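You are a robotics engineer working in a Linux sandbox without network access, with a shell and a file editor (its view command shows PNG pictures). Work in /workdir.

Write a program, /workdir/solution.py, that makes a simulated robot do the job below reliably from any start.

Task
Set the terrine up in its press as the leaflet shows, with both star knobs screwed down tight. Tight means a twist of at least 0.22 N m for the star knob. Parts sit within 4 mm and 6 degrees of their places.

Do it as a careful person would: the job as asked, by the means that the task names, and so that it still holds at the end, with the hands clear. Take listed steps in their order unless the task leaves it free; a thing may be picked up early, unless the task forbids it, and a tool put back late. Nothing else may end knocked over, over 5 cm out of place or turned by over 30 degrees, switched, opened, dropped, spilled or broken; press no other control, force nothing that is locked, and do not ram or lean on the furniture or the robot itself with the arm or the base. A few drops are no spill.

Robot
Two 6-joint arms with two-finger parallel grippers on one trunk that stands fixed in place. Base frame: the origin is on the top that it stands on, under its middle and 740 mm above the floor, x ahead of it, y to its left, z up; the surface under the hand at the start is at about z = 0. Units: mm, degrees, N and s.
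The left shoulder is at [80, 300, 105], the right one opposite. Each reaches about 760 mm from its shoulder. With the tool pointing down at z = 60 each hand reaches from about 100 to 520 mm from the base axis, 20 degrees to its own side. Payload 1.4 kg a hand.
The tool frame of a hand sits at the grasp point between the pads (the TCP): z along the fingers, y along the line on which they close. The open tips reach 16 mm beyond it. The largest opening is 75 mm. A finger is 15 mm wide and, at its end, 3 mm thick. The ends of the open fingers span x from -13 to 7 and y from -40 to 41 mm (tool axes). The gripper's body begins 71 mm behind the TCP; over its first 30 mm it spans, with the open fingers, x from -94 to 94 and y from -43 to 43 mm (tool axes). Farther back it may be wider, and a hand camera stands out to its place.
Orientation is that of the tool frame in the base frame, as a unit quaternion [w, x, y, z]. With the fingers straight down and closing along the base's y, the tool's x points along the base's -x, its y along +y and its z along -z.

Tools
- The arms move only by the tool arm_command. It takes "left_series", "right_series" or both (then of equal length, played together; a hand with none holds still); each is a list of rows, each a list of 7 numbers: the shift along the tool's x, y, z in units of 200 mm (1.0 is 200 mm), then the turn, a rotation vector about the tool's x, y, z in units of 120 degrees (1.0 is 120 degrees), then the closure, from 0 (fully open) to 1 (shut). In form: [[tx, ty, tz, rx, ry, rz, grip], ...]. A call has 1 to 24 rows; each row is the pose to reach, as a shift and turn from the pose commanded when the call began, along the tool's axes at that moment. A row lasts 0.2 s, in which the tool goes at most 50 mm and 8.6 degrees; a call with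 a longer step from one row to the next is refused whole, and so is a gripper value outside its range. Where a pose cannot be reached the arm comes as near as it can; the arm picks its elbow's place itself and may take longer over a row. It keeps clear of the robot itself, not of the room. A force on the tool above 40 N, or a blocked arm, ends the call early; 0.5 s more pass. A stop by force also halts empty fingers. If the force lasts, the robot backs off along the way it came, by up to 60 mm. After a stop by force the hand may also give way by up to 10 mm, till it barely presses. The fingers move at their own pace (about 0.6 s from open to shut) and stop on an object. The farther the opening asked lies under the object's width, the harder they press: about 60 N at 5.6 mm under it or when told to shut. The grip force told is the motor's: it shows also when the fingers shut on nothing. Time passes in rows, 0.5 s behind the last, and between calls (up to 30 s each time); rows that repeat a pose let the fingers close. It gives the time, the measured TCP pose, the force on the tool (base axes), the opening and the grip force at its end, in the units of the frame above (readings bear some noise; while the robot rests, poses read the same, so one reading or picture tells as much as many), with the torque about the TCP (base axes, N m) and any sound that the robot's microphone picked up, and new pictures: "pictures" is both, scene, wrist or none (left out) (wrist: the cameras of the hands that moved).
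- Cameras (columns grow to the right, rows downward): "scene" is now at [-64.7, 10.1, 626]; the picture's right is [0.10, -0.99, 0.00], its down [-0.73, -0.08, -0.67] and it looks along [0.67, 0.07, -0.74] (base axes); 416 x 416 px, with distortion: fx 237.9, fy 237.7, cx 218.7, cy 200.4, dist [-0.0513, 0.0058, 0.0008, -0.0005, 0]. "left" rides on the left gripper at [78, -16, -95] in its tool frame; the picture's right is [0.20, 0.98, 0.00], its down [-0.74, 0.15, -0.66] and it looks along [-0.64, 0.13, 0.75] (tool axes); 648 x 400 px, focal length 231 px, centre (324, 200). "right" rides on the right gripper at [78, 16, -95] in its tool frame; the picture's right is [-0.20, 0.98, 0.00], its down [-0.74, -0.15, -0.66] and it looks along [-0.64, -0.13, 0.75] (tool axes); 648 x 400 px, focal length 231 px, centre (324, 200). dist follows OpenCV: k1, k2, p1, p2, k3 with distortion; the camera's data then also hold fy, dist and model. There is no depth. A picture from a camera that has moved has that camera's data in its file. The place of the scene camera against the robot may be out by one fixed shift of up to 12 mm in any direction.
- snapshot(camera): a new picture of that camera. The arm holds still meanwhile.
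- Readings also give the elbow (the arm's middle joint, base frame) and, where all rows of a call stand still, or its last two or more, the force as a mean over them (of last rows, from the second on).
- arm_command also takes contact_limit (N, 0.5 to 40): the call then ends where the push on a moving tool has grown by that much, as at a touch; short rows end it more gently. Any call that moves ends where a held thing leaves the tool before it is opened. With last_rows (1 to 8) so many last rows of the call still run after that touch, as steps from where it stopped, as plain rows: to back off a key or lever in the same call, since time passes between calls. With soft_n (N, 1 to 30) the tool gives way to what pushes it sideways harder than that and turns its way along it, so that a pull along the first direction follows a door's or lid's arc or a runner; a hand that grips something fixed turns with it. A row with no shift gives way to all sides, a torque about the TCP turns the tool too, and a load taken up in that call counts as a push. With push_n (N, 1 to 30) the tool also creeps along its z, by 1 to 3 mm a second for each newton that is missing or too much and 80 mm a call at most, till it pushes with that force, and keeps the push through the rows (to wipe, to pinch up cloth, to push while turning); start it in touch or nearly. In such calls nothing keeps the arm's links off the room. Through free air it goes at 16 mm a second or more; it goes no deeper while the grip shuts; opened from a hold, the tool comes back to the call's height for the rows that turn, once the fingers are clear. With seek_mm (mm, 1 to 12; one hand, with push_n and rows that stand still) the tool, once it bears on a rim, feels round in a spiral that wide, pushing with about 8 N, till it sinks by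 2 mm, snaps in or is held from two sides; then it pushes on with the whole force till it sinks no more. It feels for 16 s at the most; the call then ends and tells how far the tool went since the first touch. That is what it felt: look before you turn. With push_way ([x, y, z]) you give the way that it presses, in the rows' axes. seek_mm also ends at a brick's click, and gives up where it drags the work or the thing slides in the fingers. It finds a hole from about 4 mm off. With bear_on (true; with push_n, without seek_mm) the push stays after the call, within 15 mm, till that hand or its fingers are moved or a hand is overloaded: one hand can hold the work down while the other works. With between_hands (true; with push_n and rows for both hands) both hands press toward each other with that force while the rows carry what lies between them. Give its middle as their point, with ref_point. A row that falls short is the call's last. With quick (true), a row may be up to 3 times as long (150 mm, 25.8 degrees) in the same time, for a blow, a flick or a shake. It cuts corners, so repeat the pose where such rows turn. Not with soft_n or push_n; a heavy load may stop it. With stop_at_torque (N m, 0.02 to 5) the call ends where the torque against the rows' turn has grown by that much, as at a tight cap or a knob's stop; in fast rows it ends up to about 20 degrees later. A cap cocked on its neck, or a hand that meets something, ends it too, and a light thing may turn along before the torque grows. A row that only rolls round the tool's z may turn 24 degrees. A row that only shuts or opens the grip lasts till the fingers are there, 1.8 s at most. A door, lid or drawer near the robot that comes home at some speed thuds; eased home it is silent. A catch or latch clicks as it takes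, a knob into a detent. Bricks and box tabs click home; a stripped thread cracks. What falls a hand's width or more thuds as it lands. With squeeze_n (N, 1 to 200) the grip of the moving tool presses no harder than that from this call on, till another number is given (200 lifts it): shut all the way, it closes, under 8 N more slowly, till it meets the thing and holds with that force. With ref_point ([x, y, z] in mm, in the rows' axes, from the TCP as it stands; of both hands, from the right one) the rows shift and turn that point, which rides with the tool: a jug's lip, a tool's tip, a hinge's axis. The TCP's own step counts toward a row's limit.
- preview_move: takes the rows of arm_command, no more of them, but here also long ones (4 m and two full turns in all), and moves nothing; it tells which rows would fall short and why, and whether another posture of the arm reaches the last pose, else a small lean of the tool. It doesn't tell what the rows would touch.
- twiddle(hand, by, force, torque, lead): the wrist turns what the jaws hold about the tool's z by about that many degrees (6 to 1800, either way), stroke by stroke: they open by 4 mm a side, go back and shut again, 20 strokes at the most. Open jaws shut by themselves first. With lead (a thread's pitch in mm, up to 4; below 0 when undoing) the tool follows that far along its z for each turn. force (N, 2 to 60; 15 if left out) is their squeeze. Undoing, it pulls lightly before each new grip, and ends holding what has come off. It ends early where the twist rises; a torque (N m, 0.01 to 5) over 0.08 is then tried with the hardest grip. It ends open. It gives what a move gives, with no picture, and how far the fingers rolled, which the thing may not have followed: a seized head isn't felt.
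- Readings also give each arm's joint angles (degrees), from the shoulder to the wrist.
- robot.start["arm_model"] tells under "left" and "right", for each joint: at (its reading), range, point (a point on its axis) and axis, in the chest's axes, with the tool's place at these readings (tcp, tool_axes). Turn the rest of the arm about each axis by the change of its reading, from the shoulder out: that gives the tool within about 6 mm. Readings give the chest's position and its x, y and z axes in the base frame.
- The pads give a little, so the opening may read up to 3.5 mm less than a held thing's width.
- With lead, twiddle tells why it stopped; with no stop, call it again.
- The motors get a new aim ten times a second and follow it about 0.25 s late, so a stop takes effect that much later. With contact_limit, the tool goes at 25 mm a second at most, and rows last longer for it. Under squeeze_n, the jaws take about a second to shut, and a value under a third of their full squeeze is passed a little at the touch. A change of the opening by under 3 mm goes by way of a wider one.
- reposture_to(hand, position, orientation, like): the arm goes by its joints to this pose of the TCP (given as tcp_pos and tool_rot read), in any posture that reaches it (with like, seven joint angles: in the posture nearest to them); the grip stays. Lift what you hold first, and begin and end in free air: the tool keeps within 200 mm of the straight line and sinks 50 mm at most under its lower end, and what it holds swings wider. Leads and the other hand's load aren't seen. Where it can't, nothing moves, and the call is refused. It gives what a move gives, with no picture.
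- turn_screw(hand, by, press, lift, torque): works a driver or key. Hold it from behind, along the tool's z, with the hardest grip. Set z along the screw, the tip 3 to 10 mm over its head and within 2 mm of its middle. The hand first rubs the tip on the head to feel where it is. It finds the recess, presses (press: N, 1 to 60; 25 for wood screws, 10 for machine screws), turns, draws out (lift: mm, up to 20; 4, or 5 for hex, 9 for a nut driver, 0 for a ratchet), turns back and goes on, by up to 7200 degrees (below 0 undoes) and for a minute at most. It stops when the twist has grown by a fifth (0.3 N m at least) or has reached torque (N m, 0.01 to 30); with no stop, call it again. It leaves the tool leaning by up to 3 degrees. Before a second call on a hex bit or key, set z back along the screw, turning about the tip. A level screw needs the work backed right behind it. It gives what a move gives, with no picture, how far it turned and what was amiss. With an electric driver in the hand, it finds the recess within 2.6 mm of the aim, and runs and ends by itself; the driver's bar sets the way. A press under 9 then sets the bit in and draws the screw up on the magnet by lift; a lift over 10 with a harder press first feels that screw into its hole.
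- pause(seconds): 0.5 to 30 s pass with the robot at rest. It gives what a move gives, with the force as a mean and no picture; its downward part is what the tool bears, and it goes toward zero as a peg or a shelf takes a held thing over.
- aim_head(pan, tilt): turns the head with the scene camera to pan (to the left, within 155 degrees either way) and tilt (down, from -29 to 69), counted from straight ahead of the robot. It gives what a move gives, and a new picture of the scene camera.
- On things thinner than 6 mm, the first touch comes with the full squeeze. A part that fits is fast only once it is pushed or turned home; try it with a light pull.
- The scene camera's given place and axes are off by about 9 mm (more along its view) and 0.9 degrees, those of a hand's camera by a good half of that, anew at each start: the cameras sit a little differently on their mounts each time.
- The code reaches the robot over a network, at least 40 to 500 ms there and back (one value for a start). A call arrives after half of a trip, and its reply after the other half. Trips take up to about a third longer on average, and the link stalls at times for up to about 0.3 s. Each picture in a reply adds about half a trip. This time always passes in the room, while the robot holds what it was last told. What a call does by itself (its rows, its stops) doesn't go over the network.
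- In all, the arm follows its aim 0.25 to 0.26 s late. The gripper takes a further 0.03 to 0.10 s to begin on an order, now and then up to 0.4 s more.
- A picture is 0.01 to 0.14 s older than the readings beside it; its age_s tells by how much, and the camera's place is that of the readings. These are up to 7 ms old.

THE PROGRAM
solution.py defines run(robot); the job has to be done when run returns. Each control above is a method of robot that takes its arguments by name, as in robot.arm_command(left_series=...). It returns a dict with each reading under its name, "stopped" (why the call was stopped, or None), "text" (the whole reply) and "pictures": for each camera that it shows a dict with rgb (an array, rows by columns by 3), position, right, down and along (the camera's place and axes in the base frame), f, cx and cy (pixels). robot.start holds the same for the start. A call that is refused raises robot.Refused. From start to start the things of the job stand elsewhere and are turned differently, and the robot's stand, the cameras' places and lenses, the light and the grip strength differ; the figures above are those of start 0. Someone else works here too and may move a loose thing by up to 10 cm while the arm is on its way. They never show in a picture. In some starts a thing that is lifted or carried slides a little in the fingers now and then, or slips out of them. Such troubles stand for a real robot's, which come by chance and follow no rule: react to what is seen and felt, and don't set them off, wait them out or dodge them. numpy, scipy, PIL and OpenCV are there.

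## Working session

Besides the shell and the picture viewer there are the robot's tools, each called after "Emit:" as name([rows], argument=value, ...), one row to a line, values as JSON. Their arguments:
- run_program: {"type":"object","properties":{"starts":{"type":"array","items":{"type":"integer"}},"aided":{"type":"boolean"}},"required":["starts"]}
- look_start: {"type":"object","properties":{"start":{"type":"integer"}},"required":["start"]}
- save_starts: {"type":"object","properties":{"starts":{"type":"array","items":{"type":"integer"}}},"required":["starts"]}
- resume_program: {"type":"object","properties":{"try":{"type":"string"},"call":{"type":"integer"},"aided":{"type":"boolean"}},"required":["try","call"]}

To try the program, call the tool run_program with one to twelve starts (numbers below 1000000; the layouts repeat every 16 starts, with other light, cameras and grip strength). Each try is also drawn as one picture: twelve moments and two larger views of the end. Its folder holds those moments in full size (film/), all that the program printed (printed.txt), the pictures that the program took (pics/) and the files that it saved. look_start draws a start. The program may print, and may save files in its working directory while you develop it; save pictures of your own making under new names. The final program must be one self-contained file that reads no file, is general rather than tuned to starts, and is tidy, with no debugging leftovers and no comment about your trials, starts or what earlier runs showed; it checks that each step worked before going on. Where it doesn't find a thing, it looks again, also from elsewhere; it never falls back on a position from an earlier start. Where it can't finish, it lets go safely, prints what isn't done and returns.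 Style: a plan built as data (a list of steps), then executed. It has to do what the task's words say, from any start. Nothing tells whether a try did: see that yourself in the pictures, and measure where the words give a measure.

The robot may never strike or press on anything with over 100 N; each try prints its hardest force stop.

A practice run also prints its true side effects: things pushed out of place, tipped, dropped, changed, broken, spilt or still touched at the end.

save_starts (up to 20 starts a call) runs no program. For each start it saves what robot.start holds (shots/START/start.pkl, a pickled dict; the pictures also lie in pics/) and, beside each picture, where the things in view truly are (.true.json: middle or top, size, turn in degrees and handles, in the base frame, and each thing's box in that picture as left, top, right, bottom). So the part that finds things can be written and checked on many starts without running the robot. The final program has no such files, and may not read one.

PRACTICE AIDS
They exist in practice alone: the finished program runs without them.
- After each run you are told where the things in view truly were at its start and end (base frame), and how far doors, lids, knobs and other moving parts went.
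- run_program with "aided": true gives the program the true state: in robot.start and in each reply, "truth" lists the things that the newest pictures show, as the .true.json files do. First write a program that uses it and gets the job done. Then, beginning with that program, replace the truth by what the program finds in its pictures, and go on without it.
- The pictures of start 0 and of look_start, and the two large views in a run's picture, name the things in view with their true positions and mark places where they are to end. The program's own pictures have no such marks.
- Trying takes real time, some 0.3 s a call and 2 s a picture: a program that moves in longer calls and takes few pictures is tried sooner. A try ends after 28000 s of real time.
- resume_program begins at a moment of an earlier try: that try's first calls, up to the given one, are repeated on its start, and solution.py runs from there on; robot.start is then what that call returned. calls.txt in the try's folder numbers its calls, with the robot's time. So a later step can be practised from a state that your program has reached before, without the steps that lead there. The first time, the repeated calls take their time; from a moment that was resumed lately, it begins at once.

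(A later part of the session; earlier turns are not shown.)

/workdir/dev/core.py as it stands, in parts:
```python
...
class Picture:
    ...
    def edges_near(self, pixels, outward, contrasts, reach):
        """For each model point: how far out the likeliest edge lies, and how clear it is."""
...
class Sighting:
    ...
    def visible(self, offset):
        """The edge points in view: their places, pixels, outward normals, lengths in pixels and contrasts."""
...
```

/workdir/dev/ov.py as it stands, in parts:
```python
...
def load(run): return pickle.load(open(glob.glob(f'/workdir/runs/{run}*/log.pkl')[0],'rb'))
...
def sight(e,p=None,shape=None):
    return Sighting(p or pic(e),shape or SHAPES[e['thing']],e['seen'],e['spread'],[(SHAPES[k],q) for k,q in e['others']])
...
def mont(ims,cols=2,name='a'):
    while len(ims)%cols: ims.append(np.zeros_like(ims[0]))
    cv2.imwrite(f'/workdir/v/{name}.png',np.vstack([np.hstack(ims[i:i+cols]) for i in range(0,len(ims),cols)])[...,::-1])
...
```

```bash
cd /workdir; awk '/CHOOSE bar/{f=1} f' runs/020_start71/say.txt | cut -c1-230 | head -95
```

```text
[152] CHOOSE bar 32.47 ('left', (0, 0, 1, 0), array([  0., -30.,   0.])) 0.0s
[158]    obs left bar OK s0.75 l414 [-0.4 -0.8 -0.4 -0.   0.1 -0.3] wide s0.75 at [266.2  10.    6. ] err [ 2.2 -1.  -0. ] yaw -0.4 tilt 0
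[160]    obs left bar OK s0.70 l476 [-0.4  0.1 -0.3 -0.   0.1  0. ] wide s0.70 at [266.2  10.1   6. ] err [ 2.2 -0.9 -0. ] yaw -0.4 tilt 0
[165]    obs left bar* OK s0.67 l458 [-0.1 -0.1  0.7 -0.   0.4  0. ] wide s0.67 wide s0.66 wide s0.67 at [266.4  10.2  30.4] err [ 3.4 -1.8  1.4] yaw -0.0 tilt 0
[167]    obs left press OK s0.68 l122 [-1.1 -9.2  2.  -1.   0.4  0. ] wide s0.32 at [463.1  19.5  66.9] err [ 5.1 -1.5 -0.1] yaw -0.3 tilt 0
[167]    obs left bar* OK s0.73 l458 [ 0.  -0.1  0.2 -0.   0.1 -0. ] wide s0.73 wide s0.75 wide s0.74 at [456.3  20.6 154.2] err [-2.7 -2.4  0.2] yaw -0.4 tilt 0
[168]       mv insert.settle.glide [-0.4 -2.8 30.  -0.1  0.1  0. ] F [4.5, -3.0, 0.8] w 27.4
[169]       mv insert.settle.glide [-0.3  1.3 31.  -0.2  0.  -0.1] F [6.5, -2.4, 0.6] w 27.4
[170]    obs left press OK s0.66 l128 [-0.2 -5.4  1.1 -0.6  0.2  0.1] wide s0.73 at [463.5  19.5  66.9] err [ 5.5 -1.5 -0.1] yaw -0.3 tilt 0
[170]    obs left bar* OK s0.73 l460 [-0.  -0.1 -0.  -0.  -0.  -0.1] wide s0.73 wide s0.74 wide s0.75 at [458.1  18.9 146.3] err [-3.9 -2.1  0.3] yaw -0.7 tilt 1
[171]       mv insert.settle.glide [-2.3 -4.1 30.2 -0.9  0.5  0.2] F [-6.0, 1.1, -5.8] w 27.4
[172]       mv insert.settle.glide [ 0.2 -0.8 25.3 -0.   0.  -0. ] F [6.0, -3.4, 2.1] w 27.4
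[173]       mv insert.settle.glide [ 0.6  2.3 26.9  0.4 -0.4 -0.1] F [-4.2, 2.6, -4.5] w 27.4
[174]       mv insert.settle.glide [ 0.1 -1.9 28.7 -0.3  0.1  0.1] F [-3.4, 1.1, -4.5] w 27.4
[175]       mv insert.settle.glide [-0.9  0.2 31.7 -0.5  0.4  0.1] F [-4.7, 2.7, -4.7] w 27.4
[176]       mv insert.sinks.glide [-0.  -2.1 25.2 -1.3  0.9  0.2] F [8.9, -5.7, 5.2] w 27.4
[178]       mv insert.sinks.wiggle [-3.6 -2.  24.9 -1.1  1.  -0.3] F [2.0, -1.4, -1.8] w 27.4
[179]       mv place.insert.glide [-4.4 -2.3 31.8 -1.4  1.2 -0.2] F [-2.3, 0.6, -3.1] w 27.4
[179]    ASIDE [0.3 0.2 0.  0.  0.  0.2]
[180]       mv insert.settle.glide [ 0.5 -1.3 31.4 -0.4  0.2  0.4] F [-0.9, 1.1, -1.8] w 27.4
[181]    obs left press OK s0.68 l125 [-0.1 -5.2  0.8 -0.6  0.2  0.1] wide s0.70 at [463.9  19.4  66.9] err [ 5.9 -1.6 -0.1] yaw -0.4 tilt 0
[181]    obs left bar* OK s0.79 l462 [-0.6 -0.   0.1  0.1  1.5 -0. ] wide s0.79 wide s0.78 wide s0.79 at [461.1  19.7 146.9] err [-1.9 -0.3 -0.1] yaw -0.1 tilt 1
[182]       mv insert.settle.glide [-0.1 -0.1 26.4 -0.1 -0.1  0.2] F [3.2, -2.1, -0.9] w 27.4
[183]       mv insert.sinks.glide [-0.6 -1.  25.  -1.2  0.5  0.1] F [5.6, -3.3, 2.8] w 27.6
[185]       mv insert.sinks.wiggle [-3.9 -2.4 24.6 -1.   1.2 -0.2] F [3.3, -1.6, -0.4] w 27.6
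[186]       mv place.insert.glide [-4.  -3.6 30.6 -1.4  1.2 -0. ] F [-4.4, 1.6, -3.8] w 27.6
[186]    ASIDE [-0.2  1.1  0.   0.   0.  -0.1]
[187]       mv insert.settle.glide [-1.4  0.7 30.4 -0.1  0.3 -0.2] F [-6.2, 2.3, -4.9] w 27.6
[188]    obs left press OK s0.66 l123 [-0.3 -5.4  1.1 -0.7  0.2  0.1] wide s0.75 at [464.2  19.3  66.9] err [ 6.2 -1.7 -0.1] yaw -0.4 tilt 0
[188]    obs left bar* OK s0.67 l463 [-0.6 -0.1  0.2  0.   1.6 -0. ] wide s0.68 wide s0.69 wide s0.68 at [459.4  18.1 145.8] err [-3.6 -1.9 -0.2] yaw -0.7 tilt 1
[189]       mv insert.settle.glide [-1.3 -0.2 25.8  0.1 -0.1 -0.1] F [2.7, -2.6, -1.0] w 27.6
[190]       mv insert.settle.glide [ 0.3  1.3 28.5 -0.1 -0.   0. ] F [6.5, -3.7, 0.1] w 27.6
[191]       mv insert.sinks.glide [ 0.   1.  25.1 -0.8  0.4 -0. ] F [5.2, -2.3, 2.9] w 27.6
[193]       mv insert.sinks.wiggle [-2.6 -0.2 24.5 -0.8  0.5 -0.3] F [6.1, -2.5, 1.4] w 27.6
[194]       mv place.insert.glide [-3.2 -1.3 31.5 -0.8  0.6 -0.3] F [-3.0, 1.5, -4.2] w 27.6
[194]    ASIDE [ 0.5 -0.7  0.   0.   0.  -0.6]
[195]       mv insert.settle.glide [ 0.  -0.7 31.6 -0.  -0.1 -0.6] F [-6.3, 2.6, -6.1] w 27.6
[196]    obs left press OK s0.68 l119 [ 0.5 -5.6  0.8 -0.6  0.1  0.3] wide s0.64 at [464.4  19.3  66.9] err [ 6.4 -1.7 -0.1] yaw -0.4 tilt 0
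[196]    obs left bar* OK s0.66 l470 [-0.3 -0.1  0.   0.   1.   0. ] wide s0.63 wide s0.39 wide s0.41 at [460.7  18.7 146.8] err [-3.3 -0.3 -0.2] yaw -0.3 tilt 1
[197]       mv insert.settle.glide [ 0.9 -1.9 27.4 -0.3 -0.1 -0.7] F [8.9, -4.4, 1.8] w 27.6
[198]       mv insert.settle.glide [-0.  -1.1 31.8 -0.3  0.5 -0.6] F [-3.1, 0.6, -5.1] w 27.6
[199]       mv insert.settle.glide [-0.5 -1.3 25.7 -0.   0.  -0.7] F [2.7, -0.9, 0.3] w 27.6
[200]       mv insert.settle.glide [ 1.1 -2.1 32.5 -0.5  0.2 -0.5] F [-4.2, 1.9, -3.8] w 27.6
[201]       mv insert.settle.glide [-0.3 -0.1 24.9  0.3 -0.1 -0.6] F [-4.0, 1.0, -3.7] w 27.6
[202]       mv insert.sinks.glide [ 1.  -2.5 25.8 -1.1  0.5 -0.5] F [4.0, -2.5, 0.7] w 27.6
[204]       mv insert.sinks.wiggle [-0.5 -3.1 25.3 -1.   0.5 -0.8] F [4.7, -1.6, -0.3] w 27.6
[205]       mv place.insert.glide [-0.7 -3.4 30.4 -1.   0.5 -0.7] F [-6.4, 2.4, -5.2] w 27.6
[205]    ASIDE [-0.2 -0.1  0.   0.   0.  -0.9]
[206]       mv insert.settle.glide [-0.3 -0.7 30.9 -0.1 -0.  -0.7] F [-0.4, 0.9, -2.6] w 27.6
[207]    obs left press OK s0.68 l116 [ 0.7 -3.1  0.1 -0.3  0.   0.2] wide s0.70 at [464.6  19.3  66.9] err [ 6.6 -1.7 -0.1] yaw -0.4 tilt 0
[207]    obs left bar* OK s0.60 l483 [-0.3 -0.1  0.2  0.   0.8 -0. ] wide s0.61 wide s0.51 wide s0.61 at [462.7  18.5 147.1] err [-3.3 -2.5  1.1] yaw -0.4 tilt 1
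[208]       mv insert.settle.glide [-1.  -1.6 27.4 -0.  -0.2 -0.7] F [9.2, -3.8, 2.2] w 27.6
[209]       mv insert.settle.glide [ 1.2  0.2 27.  -0.1 -0.1 -0.6] F [6.3, -3.2, 0.6] w 27.6
[210]       mv insert.settle.glide [-0.5  1.5 28.5  0.2  0.2 -1.1] F [-10.5, 3.6, -7.8] w 27.6
[211]       mv insert.settle.glide [-2.6 -1.6 28.4 -0.3  0.2 -1. ] F [-5.1, 2.1, -5.1] w 27.6
[212]       mv insert.settle.glide [ 1.2  0.2 25.6  0.4 -0.2 -0.7] F [7.5, -3.7, 0.4] w 27.6
[213]       mv insert.sinks.glide [-0.1  0.2 26.3 -0.8  0.4 -0.7] F [1.2, -0.4, -0.7] w 27.6
[215]       mv insert.sinks.wiggle [-1.5 -0.3 26.5 -0.5  0.6 -0.5] F [8.3, -3.8, 4.4] w 27.6
[216]       mv place.insert.glide [-2.3 -0.4 32.3 -0.6  0.6 -0.6] F [-6.4, 2.1, -5.6] w 27.6
[216]    ASIDE [-0.4  0.6  0.   0.   0.   0.6]
[216] PRINT To place the bar: the bar does not go in.
[217]       mv free_hands.withdraw.glide [-2.  -1.9 60.7 -2.8  1.4 -0.8] F [-2.3, 0.9, -5.1] w 27.3
[218]    obs left bar* OK s0.46 l463 [ 1.2 -0.3 -1.7 -0.2 -0.5 -0. ] wide s0.60 [ 1.1  0.1 -3.8  0.1  0.3  0.1] wide s0.56 wide s0.58 [-3.7 -0.1 -2.9 -0.1 -0.1  0. ] at [466.3  16.2 173.1] err [-0.7 -0.8  1.1] yaw -0.1 tilt 3
[221]    obs left bar* OK s0.63 l450 [-0.   0.2 -0.1  0.2 -0.1  0.1] wide s0.62 wide s0.64 wide s0.64 at [ 360.6 -119.8   23.4] err [-0.4 -2.8  0.4] yaw 0.0 tilt 1
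[222]       mv put_loads_down.set_down.glide [-1.3  1.   5.   0.2  0.3  0.1] F [-0.2, 1.6, -0.4] w 27.3
[223]       mv put_loads_down.set_down.glide [ 2.4 -0.2 -0.6  0.2 -0.5  0.2] F [-0.6, 1.2, 4.7] w 27.3
[224]       mv set_down.release.relax [ 2.2 -0.1  0.4  0.2 -0.4  0.3] F [0.4, -1.0, -0.4] w 27.3
[227]    obs left bar OK s0.67 l445 [-1.2  1.   0.1  0.   0.1 -0.2] wide s0.68 at [ 359.1 -117.6    6. ] err [ 1.1 -1.6  0. ] yaw -0.0 tilt 0
[227] CHOOSE bar 33.52 ('left', (0, 0, 1, 0), array([  0., -36.,   0.])) 0.1s
[231]    obs left bar OK s0.72 l392 [-1.4 -1.4 -0.9 -0.   0.2 -0.1] wide s0.72 at [ 358.5 -117.5    6. ] err [ 0.5 -1.5  0. ] yaw -0.1 tilt 0
[233]    obs left bar OK s0.66 l463 [-0.  -1.1 -0.1 -0.   0.  -0.1] wide s0.66 at [ 358.4 -117.6    6. ] err [ 0.4 -1.6  0. ] yaw -0.1 tilt 0
[237]       mv take.withdraw.glide [ 0.3 -0.3 21.7  0.1  0.4  0.2] F [0.6, 0.1, -4.1] w 27.3
[238]    obs left bar* OK s0.62 l480 [-0.4 -0.1 -1.1  0.1  0.7  0.2] wide s0.62 wide s0.65 wide s0.63 at [ 359.7 -119.6   27. ] err [ 1.7 -2.6  2. ] yaw 0.3 tilt 0
[240]    obs left press OK s0.66 l108 [-0.1 -3.   0.8 -0.4  0.1  0.1] wide s0.67 at [464.9  18.8  66.9] err [ 6.9 -2.2 -0.1] yaw -0.4 tilt 0
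[240]    obs left bar* OK s0.69 l477 [ 0.  -0.3  0.  -0.1  0.1 -0.2] wide s0.58 wide s0.68 wide s0.68 at [463.1  17.7 150.7] err [-0.9 -1.3  0.7] yaw 0.1 tilt 0
[241]       mv insert.settle.glide [-0.2 -0.6 28.8  0.2  0.2 -0.1] F [10.1, -4.0, 2.1] w 27.3
[242]    obs left press OK s0.64 l112 [-0.3 -0.6  0.4 -0.1  0.1  0. ] wide s0.71 at [464.9  18.7  66.9] err [ 6.9 -2.3 -0.1] yaw -0.4 tilt 0
[242]    obs left bar* OK s0.66 l459 [ 0.4 -0.5 -0.8 -0.2  0.  -0.1] wide s0.59 wide s0.60 wide s0.61 at [464.8  18.1 143.7] err [-1.2 -0.9  2.7] yaw -0.7 tilt 1
[243]       mv insert.settle.glide [-0.3 -1.5 27.2 -0.2  0.   0.2] F [8.1, -3.5, 2.9] w 27.3
[244]       mv insert.settle.glide [-0.1  0.2 28.  -0.1 -0.1 -0. ] F [2.0, -1.3, -3.3] w 27.3
[245]       mv insert.sinks.glide [-0.5 -0.7 25.7 -1.   0.5  0. ] F [4.9, -1.9, 2.8] w 27.3
[247]       mv insert.sinks.wiggle [-4.2 -2.  26.2 -1.3  1.3 -0.2] F [4.6, -3.1, 0.9] w 27.3
[248]       mv place.insert.glide [-3.9 -2.1 29.8 -1.3  1.4 -0.2] F [-4.9, 3.7, -4.8] w 27.3
[248]    ASIDE [0.6 0.5 0.  0.  0.  0. ]
[249]       mv insert.settle.glide [ 0.7 -0.2 30.3 -0.1  0.1  0.2] F [-4.5, 1.5, -5.6] w 27.3
[250]    obs left press OK s0.66 l107 [ 1.  -4.6  0.5 -0.5  0.   0.3] wide s0.68 at [465.   18.8  66.9] err [ 7.  -2.2 -0.1] yaw -0.3 tilt 0
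[250]    obs left bar* OK s0.62 l483 [-0.4 -0.1 -0.5 -0.1  1.5 -0.1] wide s0.62 wide s0.62 wide s0.63 at [461.9  18.7 145.4] err [-3.1 -2.3  0.4] yaw -0.6 tilt 1
[251]       mv insert.settle.glide [ 0.2 -0.5 26.6  0.1  0.1  0.1] F [2.7, -0.9, -0.6] w 27.3
[252]       mv insert.settle.glide [ 1.2  0.6 27.2  0.2 -0.1  0.1] F [5.1, -2.9, -0.7] w 27.3
[253]       mv insert.settle.glide [-0.5  1.8 28.6  0.1 -0.  -0.1] F [-1.9, 0.0, -3.9] w 27.3
[254]       mv insert.settle.glide [ 1.  -0.9 28.8 -0.3  0.1  0.2] F [0.5, -0.2, -2.9] w 27.3
[255]       mv insert.settle.glide [-0.7  0.6 28.5 -0.2 -0.  -0.1] F [2.7, -0.5, -0.7] w 27.3
[256]       mv insert.sinks.glide [ 0.8 -1.4 25.4 -1.1  0.5  0.2] F [3.5, -1.8, 1.9] w 27.3
[258]       mv insert.sinks.wiggle [-2.3 -0.3 25.6 -0.7  0.9 -0.2] F [4.7, -1.1, 1.2] w 27.3
[259]       mv place.insert.glide [-2.8 -0.4 30.4 -0.8  1.  -0.2] F [-5.1, 1.8, -5.1] w 27.3
```

```bash
cd /workdir; cat dev/ov.py | head -40; ./py dev/ov.py 020_start71 press 167 170 181 207 | cut -c1-200; grep -n "obs left press" runs/020_start71/say.txt | cut -c1-200 | head -40
```

```text
import os;os.environ['OPENBLAS_NUM_THREADS']='1'
import pickle,sys,glob
from core import *
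np.set_printoptions(precision=2, suppress=True, linewidth=200)
def load(run): return pickle.load(open(glob.glob(f'/workdir/runs/{run}*/log.pkl')[0],'rb'))
def pic(e):
    p=Picture(e['data'],e['wood']);p.covered=np.unpackbits(e['covered'])[:p.covered.size].reshape(p.covered.shape);return p
def sight(e,p=None,shape=None):
    return Sighting(p or pic(e),shape or SHAPES[e['thing']],e['seen'],e['spread'],[(SHAPES[k],q) for k,q in e['others']])
def draw(e,refit=True,size=640,over=True,gamma=0.75,pad=12):
    S=sight(e);f=S.fit() if refit else (e['fit'] and Fit(*e['fit']))
    off=f.offset if f else np.zeros(6)
    pts,px,out,ln,c=S.visible(off)
    if len(px)<3: px=np.array([[0,0],[647,399.]]);over=False
    lo=np.maximum(px.min(0)-pad,0).astype(int);hi=np.minimum(px.max(0)+pad,S.picture.size).astype(int)
    k=min(size/(hi-lo)[0],size*0.75/(hi-lo)[1])
    im=(255*(e['data']['rgb'][lo[1]:hi[1],lo[0]:hi[0]]/255.)**gamma).astype(np.uint8)
    im=cv2.resize(im,None,fx=k,fy=k,interpolation=cv2.INTER_CUBIC)
    if over:
        m,cl=S.picture.edges_near(px,out,c,2)
        for p,w in zip(px,cl):
            q=((p+0.5-lo)*k-0.5).round().astype(int);cv2.circle(im,tuple(map(int,q)),1,(0,255,0) if w>0.4 else (255,0,255),-1)
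    o=np.zeros((int(size*0.75)+1,size+1,3),np.uint8);o[:im.shape[0],:im.shape[1]]=im
    cv2.putText(o,'%d %s%s %s'%(e['n'],e['thing'],'*'*e['held'],f and '%.2f'%f.support),(3,14),0,0.5,(255,255,0),1)
    return o
def mont(ims,cols=2,name='a'):
    while len(ims)%cols: ims.append(np.zeros_like(ims[0]))
    cv2.imwrite(f'/workdir/v/{name}.png',np.vstack([np.hstack(ims[i:i+cols]) for i in range(0,len(ims),cols)])[...,::-1])
if __name__=='__main__':
    L=load(sys.argv[1]);kind=sys.argv[2];ns=list(map(int,sys.argv[3:]))
    E=[e for e in L if e['kind']=='obs' and e['thing']==kind and (not ns or e['n'] in ns)]
    n=len(E);size=640 if n<=4 else 430 if n<=9 else 320
    mont([draw(e,size=size,over=not os.environ.get('RAW'),refit=not os.environ.get('OLD')) for e in E[:16]],2 if n<=4 else 3 if n<=9 else 4,os.environ.get('O','a'))
41:[11]    obs left press OK s0.56 l837 [-22.6   3.6   9.   -1.1   1.4  -0.9] at [462.4  30.   66.8] err [ 4.4  9.  -0.2] yaw 1.4 tilt 0
42:[13]    obs left press OK s0.56 l837 [-22.6   3.6   8.8  -1.1   1.4  -0.9] at [462.4  30.1  66.8] err [ 4.4  9.1 -0.2] yaw 1.4 tilt 0
43:[13]    obs left press OK s0.58 l1149 [-1.1 -0.3  0.7 -0.4  0.6  0.2] at [462.2  31.1  66.8] err [ 4.2 10.1 -0.2] yaw 1.3 tilt 0
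44:[13]    obs left press OK s0.58 l1127 [-23.8   6.8   6.5  -1.    2.5  -0.8] at [462.3  30.6  66.8] err [ 4.3  9.6 -0.2] yaw 1.2 tilt 0
45:[13]    obs left press OK s0.56 l836 [-1.6  2.   1.1 -0.2  0.2 -0.5] at [462.1  31.3  66.8] err [ 4.1 10.3 -0.2] yaw 1.4 tilt 0
46:[16]    obs left press OK s0.56 l837 [-22.6   3.6   8.9  -1.1   1.4  -0.9] at [462.4  30.   66.8] err [ 4.4  9.  -0.2] yaw 1.4 tilt 0
47:[16]    obs left press OK s0.58 l1149 [-1.  -0.3  0.6 -0.4  0.6  0.2] at [462.2  31.   66.8] err [ 4.2 10.  -0.2] yaw 1.3 tilt 0
48:[16]    obs left press OK s0.54 l700 [ 2.3 -2.9  1.2 -0.1 -0.   0.3] at [462.2  31.3  66.8] err [ 4.2 10.3 -0.2] yaw 1.1 tilt 0
49:[16]    obs left press OK s0.58 l1127 [-23.8   6.8   6.5  -1.    2.5  -0.8] at [462.3  30.6  66.8] err [ 4.3  9.6 -0.2] yaw 1.2 tilt 0
50:[16]    obs left press OK s0.54 l700 [ 0.7 -1.4  2.4 -0.2  0.2 -0. ] at [462.   32.7  66.8] err [ 4.  11.7 -0.2] yaw 1.3 tilt 0
51:[16]    obs left press OK s0.56 l836 [-2.5  3.5  0.6  0.1  0.1 -0.4] at [462.2  31.4  66.8] err [ 4.2 10.4 -0.2] yaw 1.1 tilt 0
52:[16]    obs left press OK s0.55 l701 [-17.    0.6  12.4  -1.1   1.6  -0.4] at [462.4  31.5  66.8] err [ 4.4 10.5 -0.2] yaw 1.6 tilt 0
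53:[16]    obs left press OK s0.56 l838 [-4.7  4.1 -1.1  0.2 -0.1 -0.4] at [462.4  30.3  66.8] err [ 4.4  9.3 -0.2] yaw 0.9 tilt 0
54:[16]    obs left press OK s0.57 l1118 [ 0.3  0.3 -1.4 -0.1 -0.1  0.1] at [462.2  31.4  66.8] err [ 4.2 10.4 -0.2] yaw 1.0 tilt 0
55:[18]    obs left press OK s0.56 l837 [-22.6   3.6   8.9  -1.1   1.4  -0.9] at [462.4  30.1  66.8] err [ 4.4  9.1 -0.2] yaw 1.4 tilt 0
56:[18]    obs left press OK s0.58 l1149 [-1.  -0.4  0.6 -0.4  0.6  0.2] at [462.2  31.   66.8] err [ 4.2 10.  -0.2] yaw 1.3 tilt 0
57:[18]    obs left press OK s0.54 l700 [ 2.5 -2.7  1.4 -0.1  0.   0.3] at [462.2  31.5  66.8] err [ 4.2 10.5 -0.2] yaw 1.0 tilt 0
58:[18]    obs left press OK s0.57 l905 [ 0.1  0.3 -2.2  0.  -0.3 -0. ] at [462.3  30.4  66.8] err [ 4.3  9.4 -0.2] yaw 1.1 tilt 0
59:[18]    obs left press OK s0.58 l1127 [-23.8   6.8   6.5  -1.    2.5  -0.8] at [462.3  30.6  66.8] err [ 4.3  9.6 -0.2] yaw 1.2 tilt 0
60:[18]    obs left press OK s0.54 l700 [ 0.7 -1.4  2.4 -0.2  0.2 -0. ] at [462.   32.7  66.8] err [ 4.  11.7 -0.2] yaw 1.3 tilt 0
61:[18]    obs left press OK s0.57 l903 [-0.7  1.2 -2.8  0.1 -0.3 -0.2] at [462.1  31.5  66.8] err [ 4.1 10.5 -0.2] yaw 1.3 tilt 0
62:[18]    obs left press OK s0.56 l836 [-1.9  3.   1.   0.1  0.1 -0.4] at [462.3  30.6  66.8] err [ 4.3  9.6 -0.2] yaw 1.2 tilt 0
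63:[18]    obs left press OK s0.55 l701 [-16.9   0.6  12.4  -1.1   1.6  -0.4] at [462.4  31.6  66.8] err [ 4.4 10.6 -0.2] yaw 1.6 tilt 0
64:[18]    obs left press OK s0.57 l906 [-4.2  1.6 -0.6 -0.1  0.3 -0.4] at [462.3  31.5  66.8] err [ 4.3 10.5 -0.2] yaw 1.4 tilt 0
65:[18]    obs left press OK s0.56 l837 [-1.9  3.9  0.1  0.2 -0.1 -0.3] at [462.5  29.6  66.8] err [ 4.5  8.6 -0.2] yaw 1.1 tilt 0
66:[18]    obs left press OK s0.57 l1118 [-0.8  0.9 -0.5 -0.1  0.2  0.1] at [462.3  30.3  66.8] err [ 4.3  9.3 -0.2] yaw 1.1 tilt 0
67:[18]    obs left press OK s0.56 l928 [-22.9   4.9  11.5  -1.1   2.2  -1.2] at [462.2  31.8  66.8] err [ 4.2 10.8 -0.2] yaw 1.6 tilt 0
68:[18]    obs left press OK s0.56 l837 [-0.6  4.8  0.6  0.3 -0.3 -0.1] at [462.5  29.4  66.8] err [ 4.5  8.4 -0.2] yaw 1.3 tilt 0
69:[18]    obs left press OK s0.58 l1130 [-1.1  0.2 -0.1 -0.1  0.3  0.1] at [462.3  30.4  66.8] err [ 4.3  9.4 -0.2] yaw 1.4 tilt 0
70:[18]    obs left press OK s0.54 l699 [ 2.5 -2.9  1.1 -0.1 -0.   0.3] at [462.3  30.5  66.8] err [ 4.3  9.5 -0.2] yaw 1.1 tilt 0
75:[30]    obs left press OK s0.73 l243 [-0.2 -2.1 -1.8 -0.1  0.3 -0.1] wide s0.74 at [462.1  31.3  66.8] err [ 4.1 10.3 -0.2] yaw 0.8 tilt 0
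79:[33]    obs left press OK s0.72 l240 [-0.4  0.6 -0.3  0.1 -0.  -0.1] wide s0.72 at [462.1  31.4  66.8] err [ 4.1 10.4 -0.2] yaw 0.8 tilt 0
89:[44]    obs left press OK s0.73 l410 [-0.2 -1.2 -0.2 -0.1  0.3  0.1] wide s0.23 at [462.   31.8  66.8] err [ 4.  10.8 -0.2] yaw 0.8 tilt 0
96:[56]    obs left press OK s0.51 l480 [ 0.2 -0.1 -0.3 -0.   0.1  0. ] wide s0.14 at [462.   31.7  66.8] err [ 4.  10.7 -0.2] yaw 0.9 tilt 0
101:[59]    obs left press OK s0.42 l624 [ 2.  -1.3  0.7 -0.   0.   0.3] wide s0.21 at [461.8  31.7  66.8] err [ 3.8 10.7 -0.2] yaw 0.9 tilt 0
112:[70]    obs left press OK s0.44 l791 [ 1.3 -0.7 -0.8  0.1  0.1  0.3] wide s0.44 at [461.7  32.1  66.8] err [ 3.7 11.1 -0.2] yaw 1.0 tilt 0
215:[167]    obs left press OK s0.68 l122 [-1.1 -9.2  2.  -1.   0.4  0. ] wide s0.32 at [463.1  19.5  66.9] err [ 5.1 -1.5 -0.1] yaw -0.3 tilt 0
219:[170]    obs left press OK s0.66 l128 [-0.2 -5.4  1.1 -0.6  0.2  0.1] wide s0.73 at [463.5  19.5  66.9] err [ 5.5 -1.5 -0.1] yaw -0.3 tilt 0
231:[181]    obs left press OK s0.68 l125 [-0.1 -5.2  0.8 -0.6  0.2  0.1] wide s0.70 at [463.9  19.4  66.9] err [ 5.9 -1.6 -0.1] yaw -0.4 tilt 0
239:[188]    obs left press OK s0.66 l123 [-0.3 -5.4  1.1 -0.7  0.2  0.1] wide s0.75 at [464.2  19.3  66.9] err [ 6.2 -1.7 -0.1] yaw -0.4 tilt 0
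```

View /workdir/v/a.png

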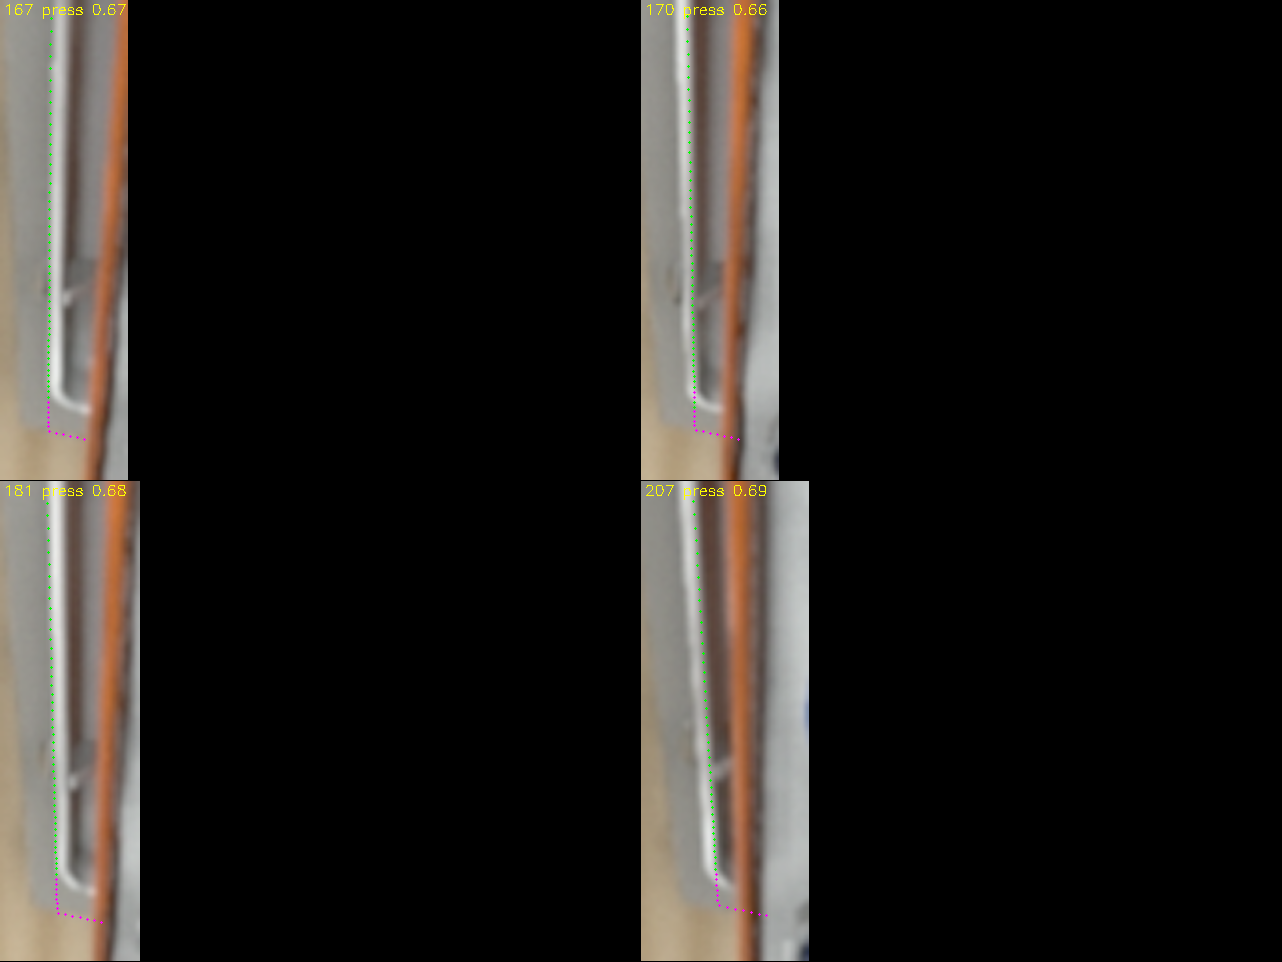

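```bash
cd /workdir; cat > dev/full.py <<'E'
from ov import *
def full(e):
    im=(255*(e['data']['rgb']/255.)**0.75).astype(np.uint8).copy();return im
if __name__=='__main__':
    ims=[]
    for a in sys.argv[1:]:
        run,n=a.split(':');L=load(run);E=[e for e in L if e['kind']=='obs' and e['n']==int(n)]
        im=full(E[0])
        if not os.environ.get('RAW'):
          for e in E:
            if not e['fit']: continue
            S=sight(e);pts,px,out,ln,c=S.visible(e['fit'][0])
            if len(px)<3: continue
            m,cl=S.picture.edges_near(px,out,c,2)
            for p,w in zip(px,cl): im[int(p[1]+.5),int(p[0]+.5)]=(0,255,0) if w>0.4 else (255,0,255)
        cv2.putText(im,a,(3,14),0,0.5,(255,255,0),1);ims.append(im)
    mont(ims,2,os.environ.get('O','a'))
E
./py dev/full.py 020_start71:167 020_start71:181 020_start70:163 020_start70:165 020_start70:167 020_start70:189
```

```text
(no output)
```

View /workdir/v/a.png

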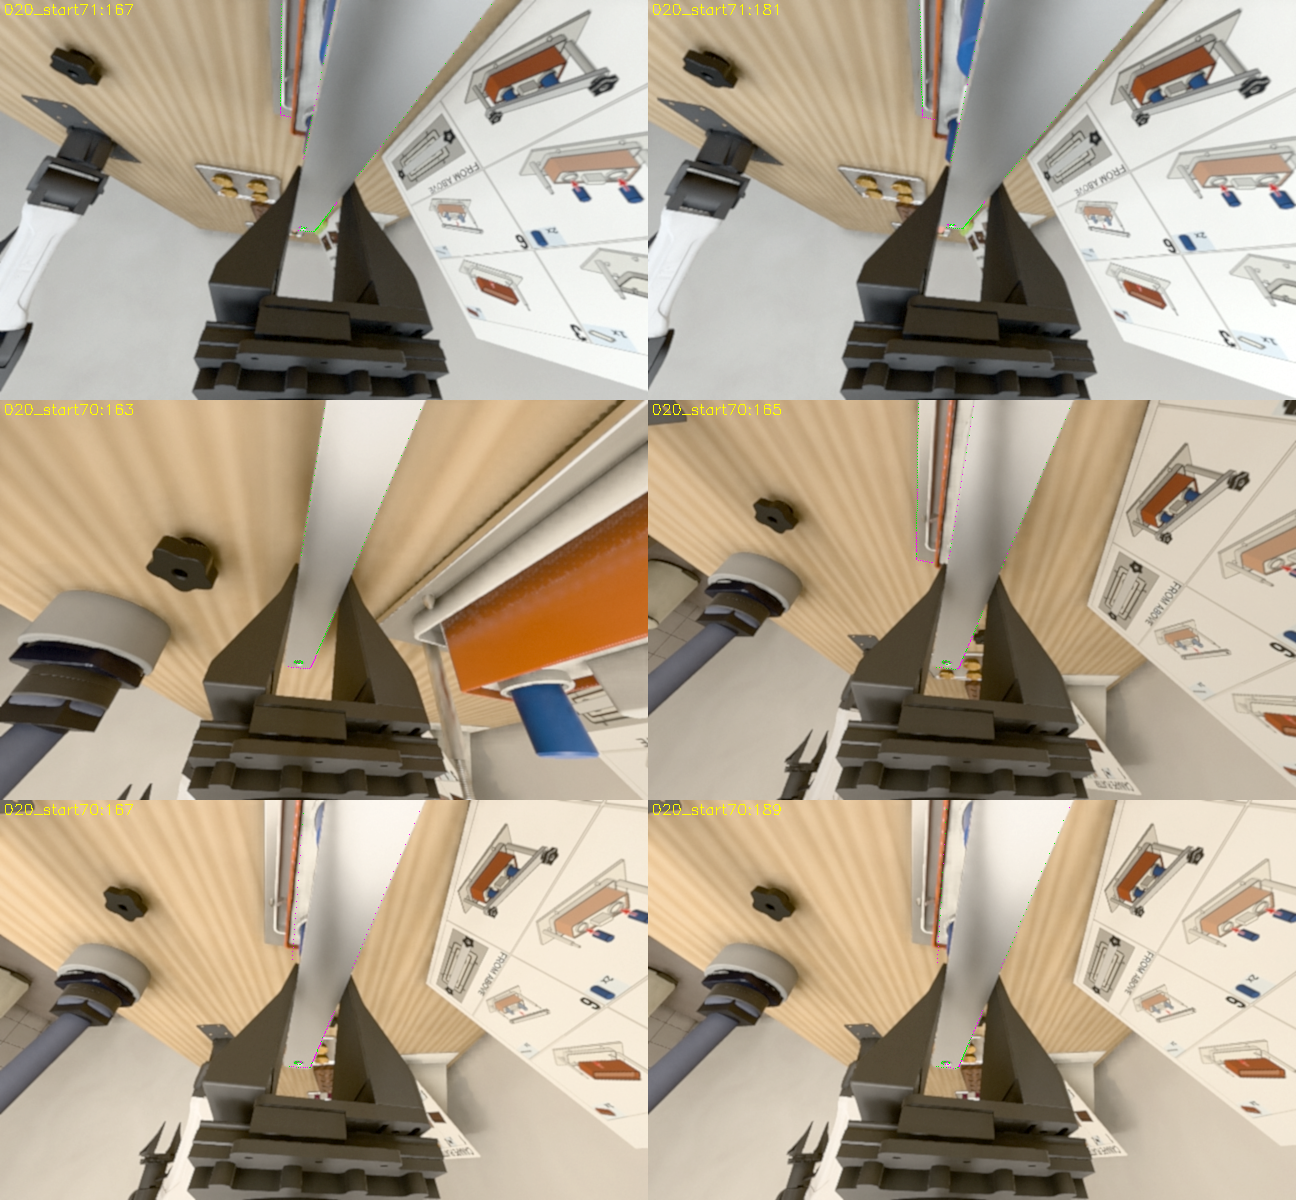

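```bash
cd /workdir; cat dev/ins.py; ./py dev/ins.py 020 2>&1 | cut -c1-220 | tail -30; echo; grep -h "obs.*\*.*wide s[0-9.]* \[" runs/020_*/say.txt | cut -c1-220 | grep -v start71 | head -40
```

```text
import glob,re,collections,sys
C=collections.defaultdict(list)
for f in sorted(sum([glob.glob('/workdir/runs/%s*/say.txt'%a) for a in sys.argv[1:]],[])):
    n=0;kind=None;ins=False
    for l in open(f):
        m=re.search(r'obs \w+ (\w+)\* ',l)
        if m and m[1]!='fingers': kind=m[1]
        if 'ASIDE' in l: n+=1
        if 'insert.sinks' in l or 'insert.bites' in l: ins=True
        if ins and 'release.relax' in l: C[kind].append(n);n=0;ins=False
        if 'PRINT' in l:
            if ins: C[kind].append('F')
            n=0;ins=False
for k,v in C.items(): print(k,dict(collections.Counter(v)))
tray {0: 12}
mould {0: 12}
plate {0: 11, 1: 1}
block {0: 24}
bar {0: 10, 'F': 9}
knob {0: 19, 4: 1}

[108]    obs right plate* OK s0.24 l1603 [-0.1 -0.6 -0.2 -0.4 -0.2  0.1] wide s0.65 [-0.2  1.4 -6.1  2.1 -0.2  0.1] wide s0.66 [-0.3  1.5 -6.2  2.2 -0.2  0.1] wide s0.65 [-0.2  1.3 -6.1  2.1 -0.3  0.1] at [406.   86.2  9
[172]    obs right bar* OK s0.62 l470 [-0.2 -0.3 -0.7 -0.   0.1 -0.1] wide s0.74 [-0.1 -1.1  0.1 -1.  -1.  -0.6] wide s0.73 [ 0.6 -0.8 -0.6 -0.6 -1.3 -0.8] wide s0.75 [ 0.2 -1.  -0.  -0.1 -1.  -0.6] at [382.7  21.7 154.7
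[121]    obs right plate* OK s0.18 l1077 [-0.5  0.8 -0.9  0.4 -0.5  0.3] wide s0.61 [ -1.5  -0.  -19.3   0.2   0.1   0.1] wide s0.61 [ -1.5  -0.  -19.2   0.1   0.1   0.1] wide s0.38 [ -2.7   0.3 -11.5   0.6   6.6  -0.3] 
[165]    obs left bar* OK s0.61 l446 [-0.1  0.1 -0.2  0.  -0.3 -0.1] wide s0.50 wide s0.48 wide s0.74 [16.2 -1.7  3.6 -0.5  4.2  1.3] at [349.6 122.6 157.6] err [ -1.4 -23.4   3.6] yaw 0.4 tilt 0
[30]    obs left tray* OK s0.33 l1297 [-0.4 -0.9 -0.1  0.3 -1.   0.1] wide s0.61 [-0.1 -0.2 -7.1 -0.2 -0.  -0. ] wide s0.61 [-0.1 -0.1 -7.2 -0.1 -0.  -0. ] wide s0.61 [-0.2 -0.7 -6.5 -0.8 -0.1 -0.1] at [462.9  28.7  40.3
[218]    obs left bar* OK s0.46 l463 [ 1.2 -0.3 -1.7 -0.2 -0.5 -0. ] wide s0.60 [ 1.1  0.1 -3.8  0.1  0.3  0.1] wide s0.56 wide s0.58 [-3.7 -0.1 -2.9 -0.1 -0.1  0. ] at [466.3  16.2 173.1] err [-0.7 -0.8  1.1] yaw -0.1 t
[339]    obs left bar* OK s0.60 l442 [-0.3 -0.2 -1.8 -0.1  1.4 -0.2] wide s0.71 [-5.8  0.6  2.6  1.1  3.7  0.2] wide s0.75 [-10.1   0.4   3.2   0.9   3.6   0.2] wide s0.68 at [458.6  26.1 146.7] err [-1.4  6.1  5.7] yaw 
[351]    obs left bar* OK s0.51 l463 [ 1.6 -0.6 -1.1 -0.2 -0.3 -0.4] wide s0.75 [ 0.9 -0.8 -4.5 -0.5  2.2 -0.5] wide s0.75 [ 0.1 -0.8 -4.4 -0.5  2.2 -0.5] wide s0.74 [-5.  -0.9 -3.8 -0.7  2.  -0.6] at [460.3  19.3 143.2]
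```

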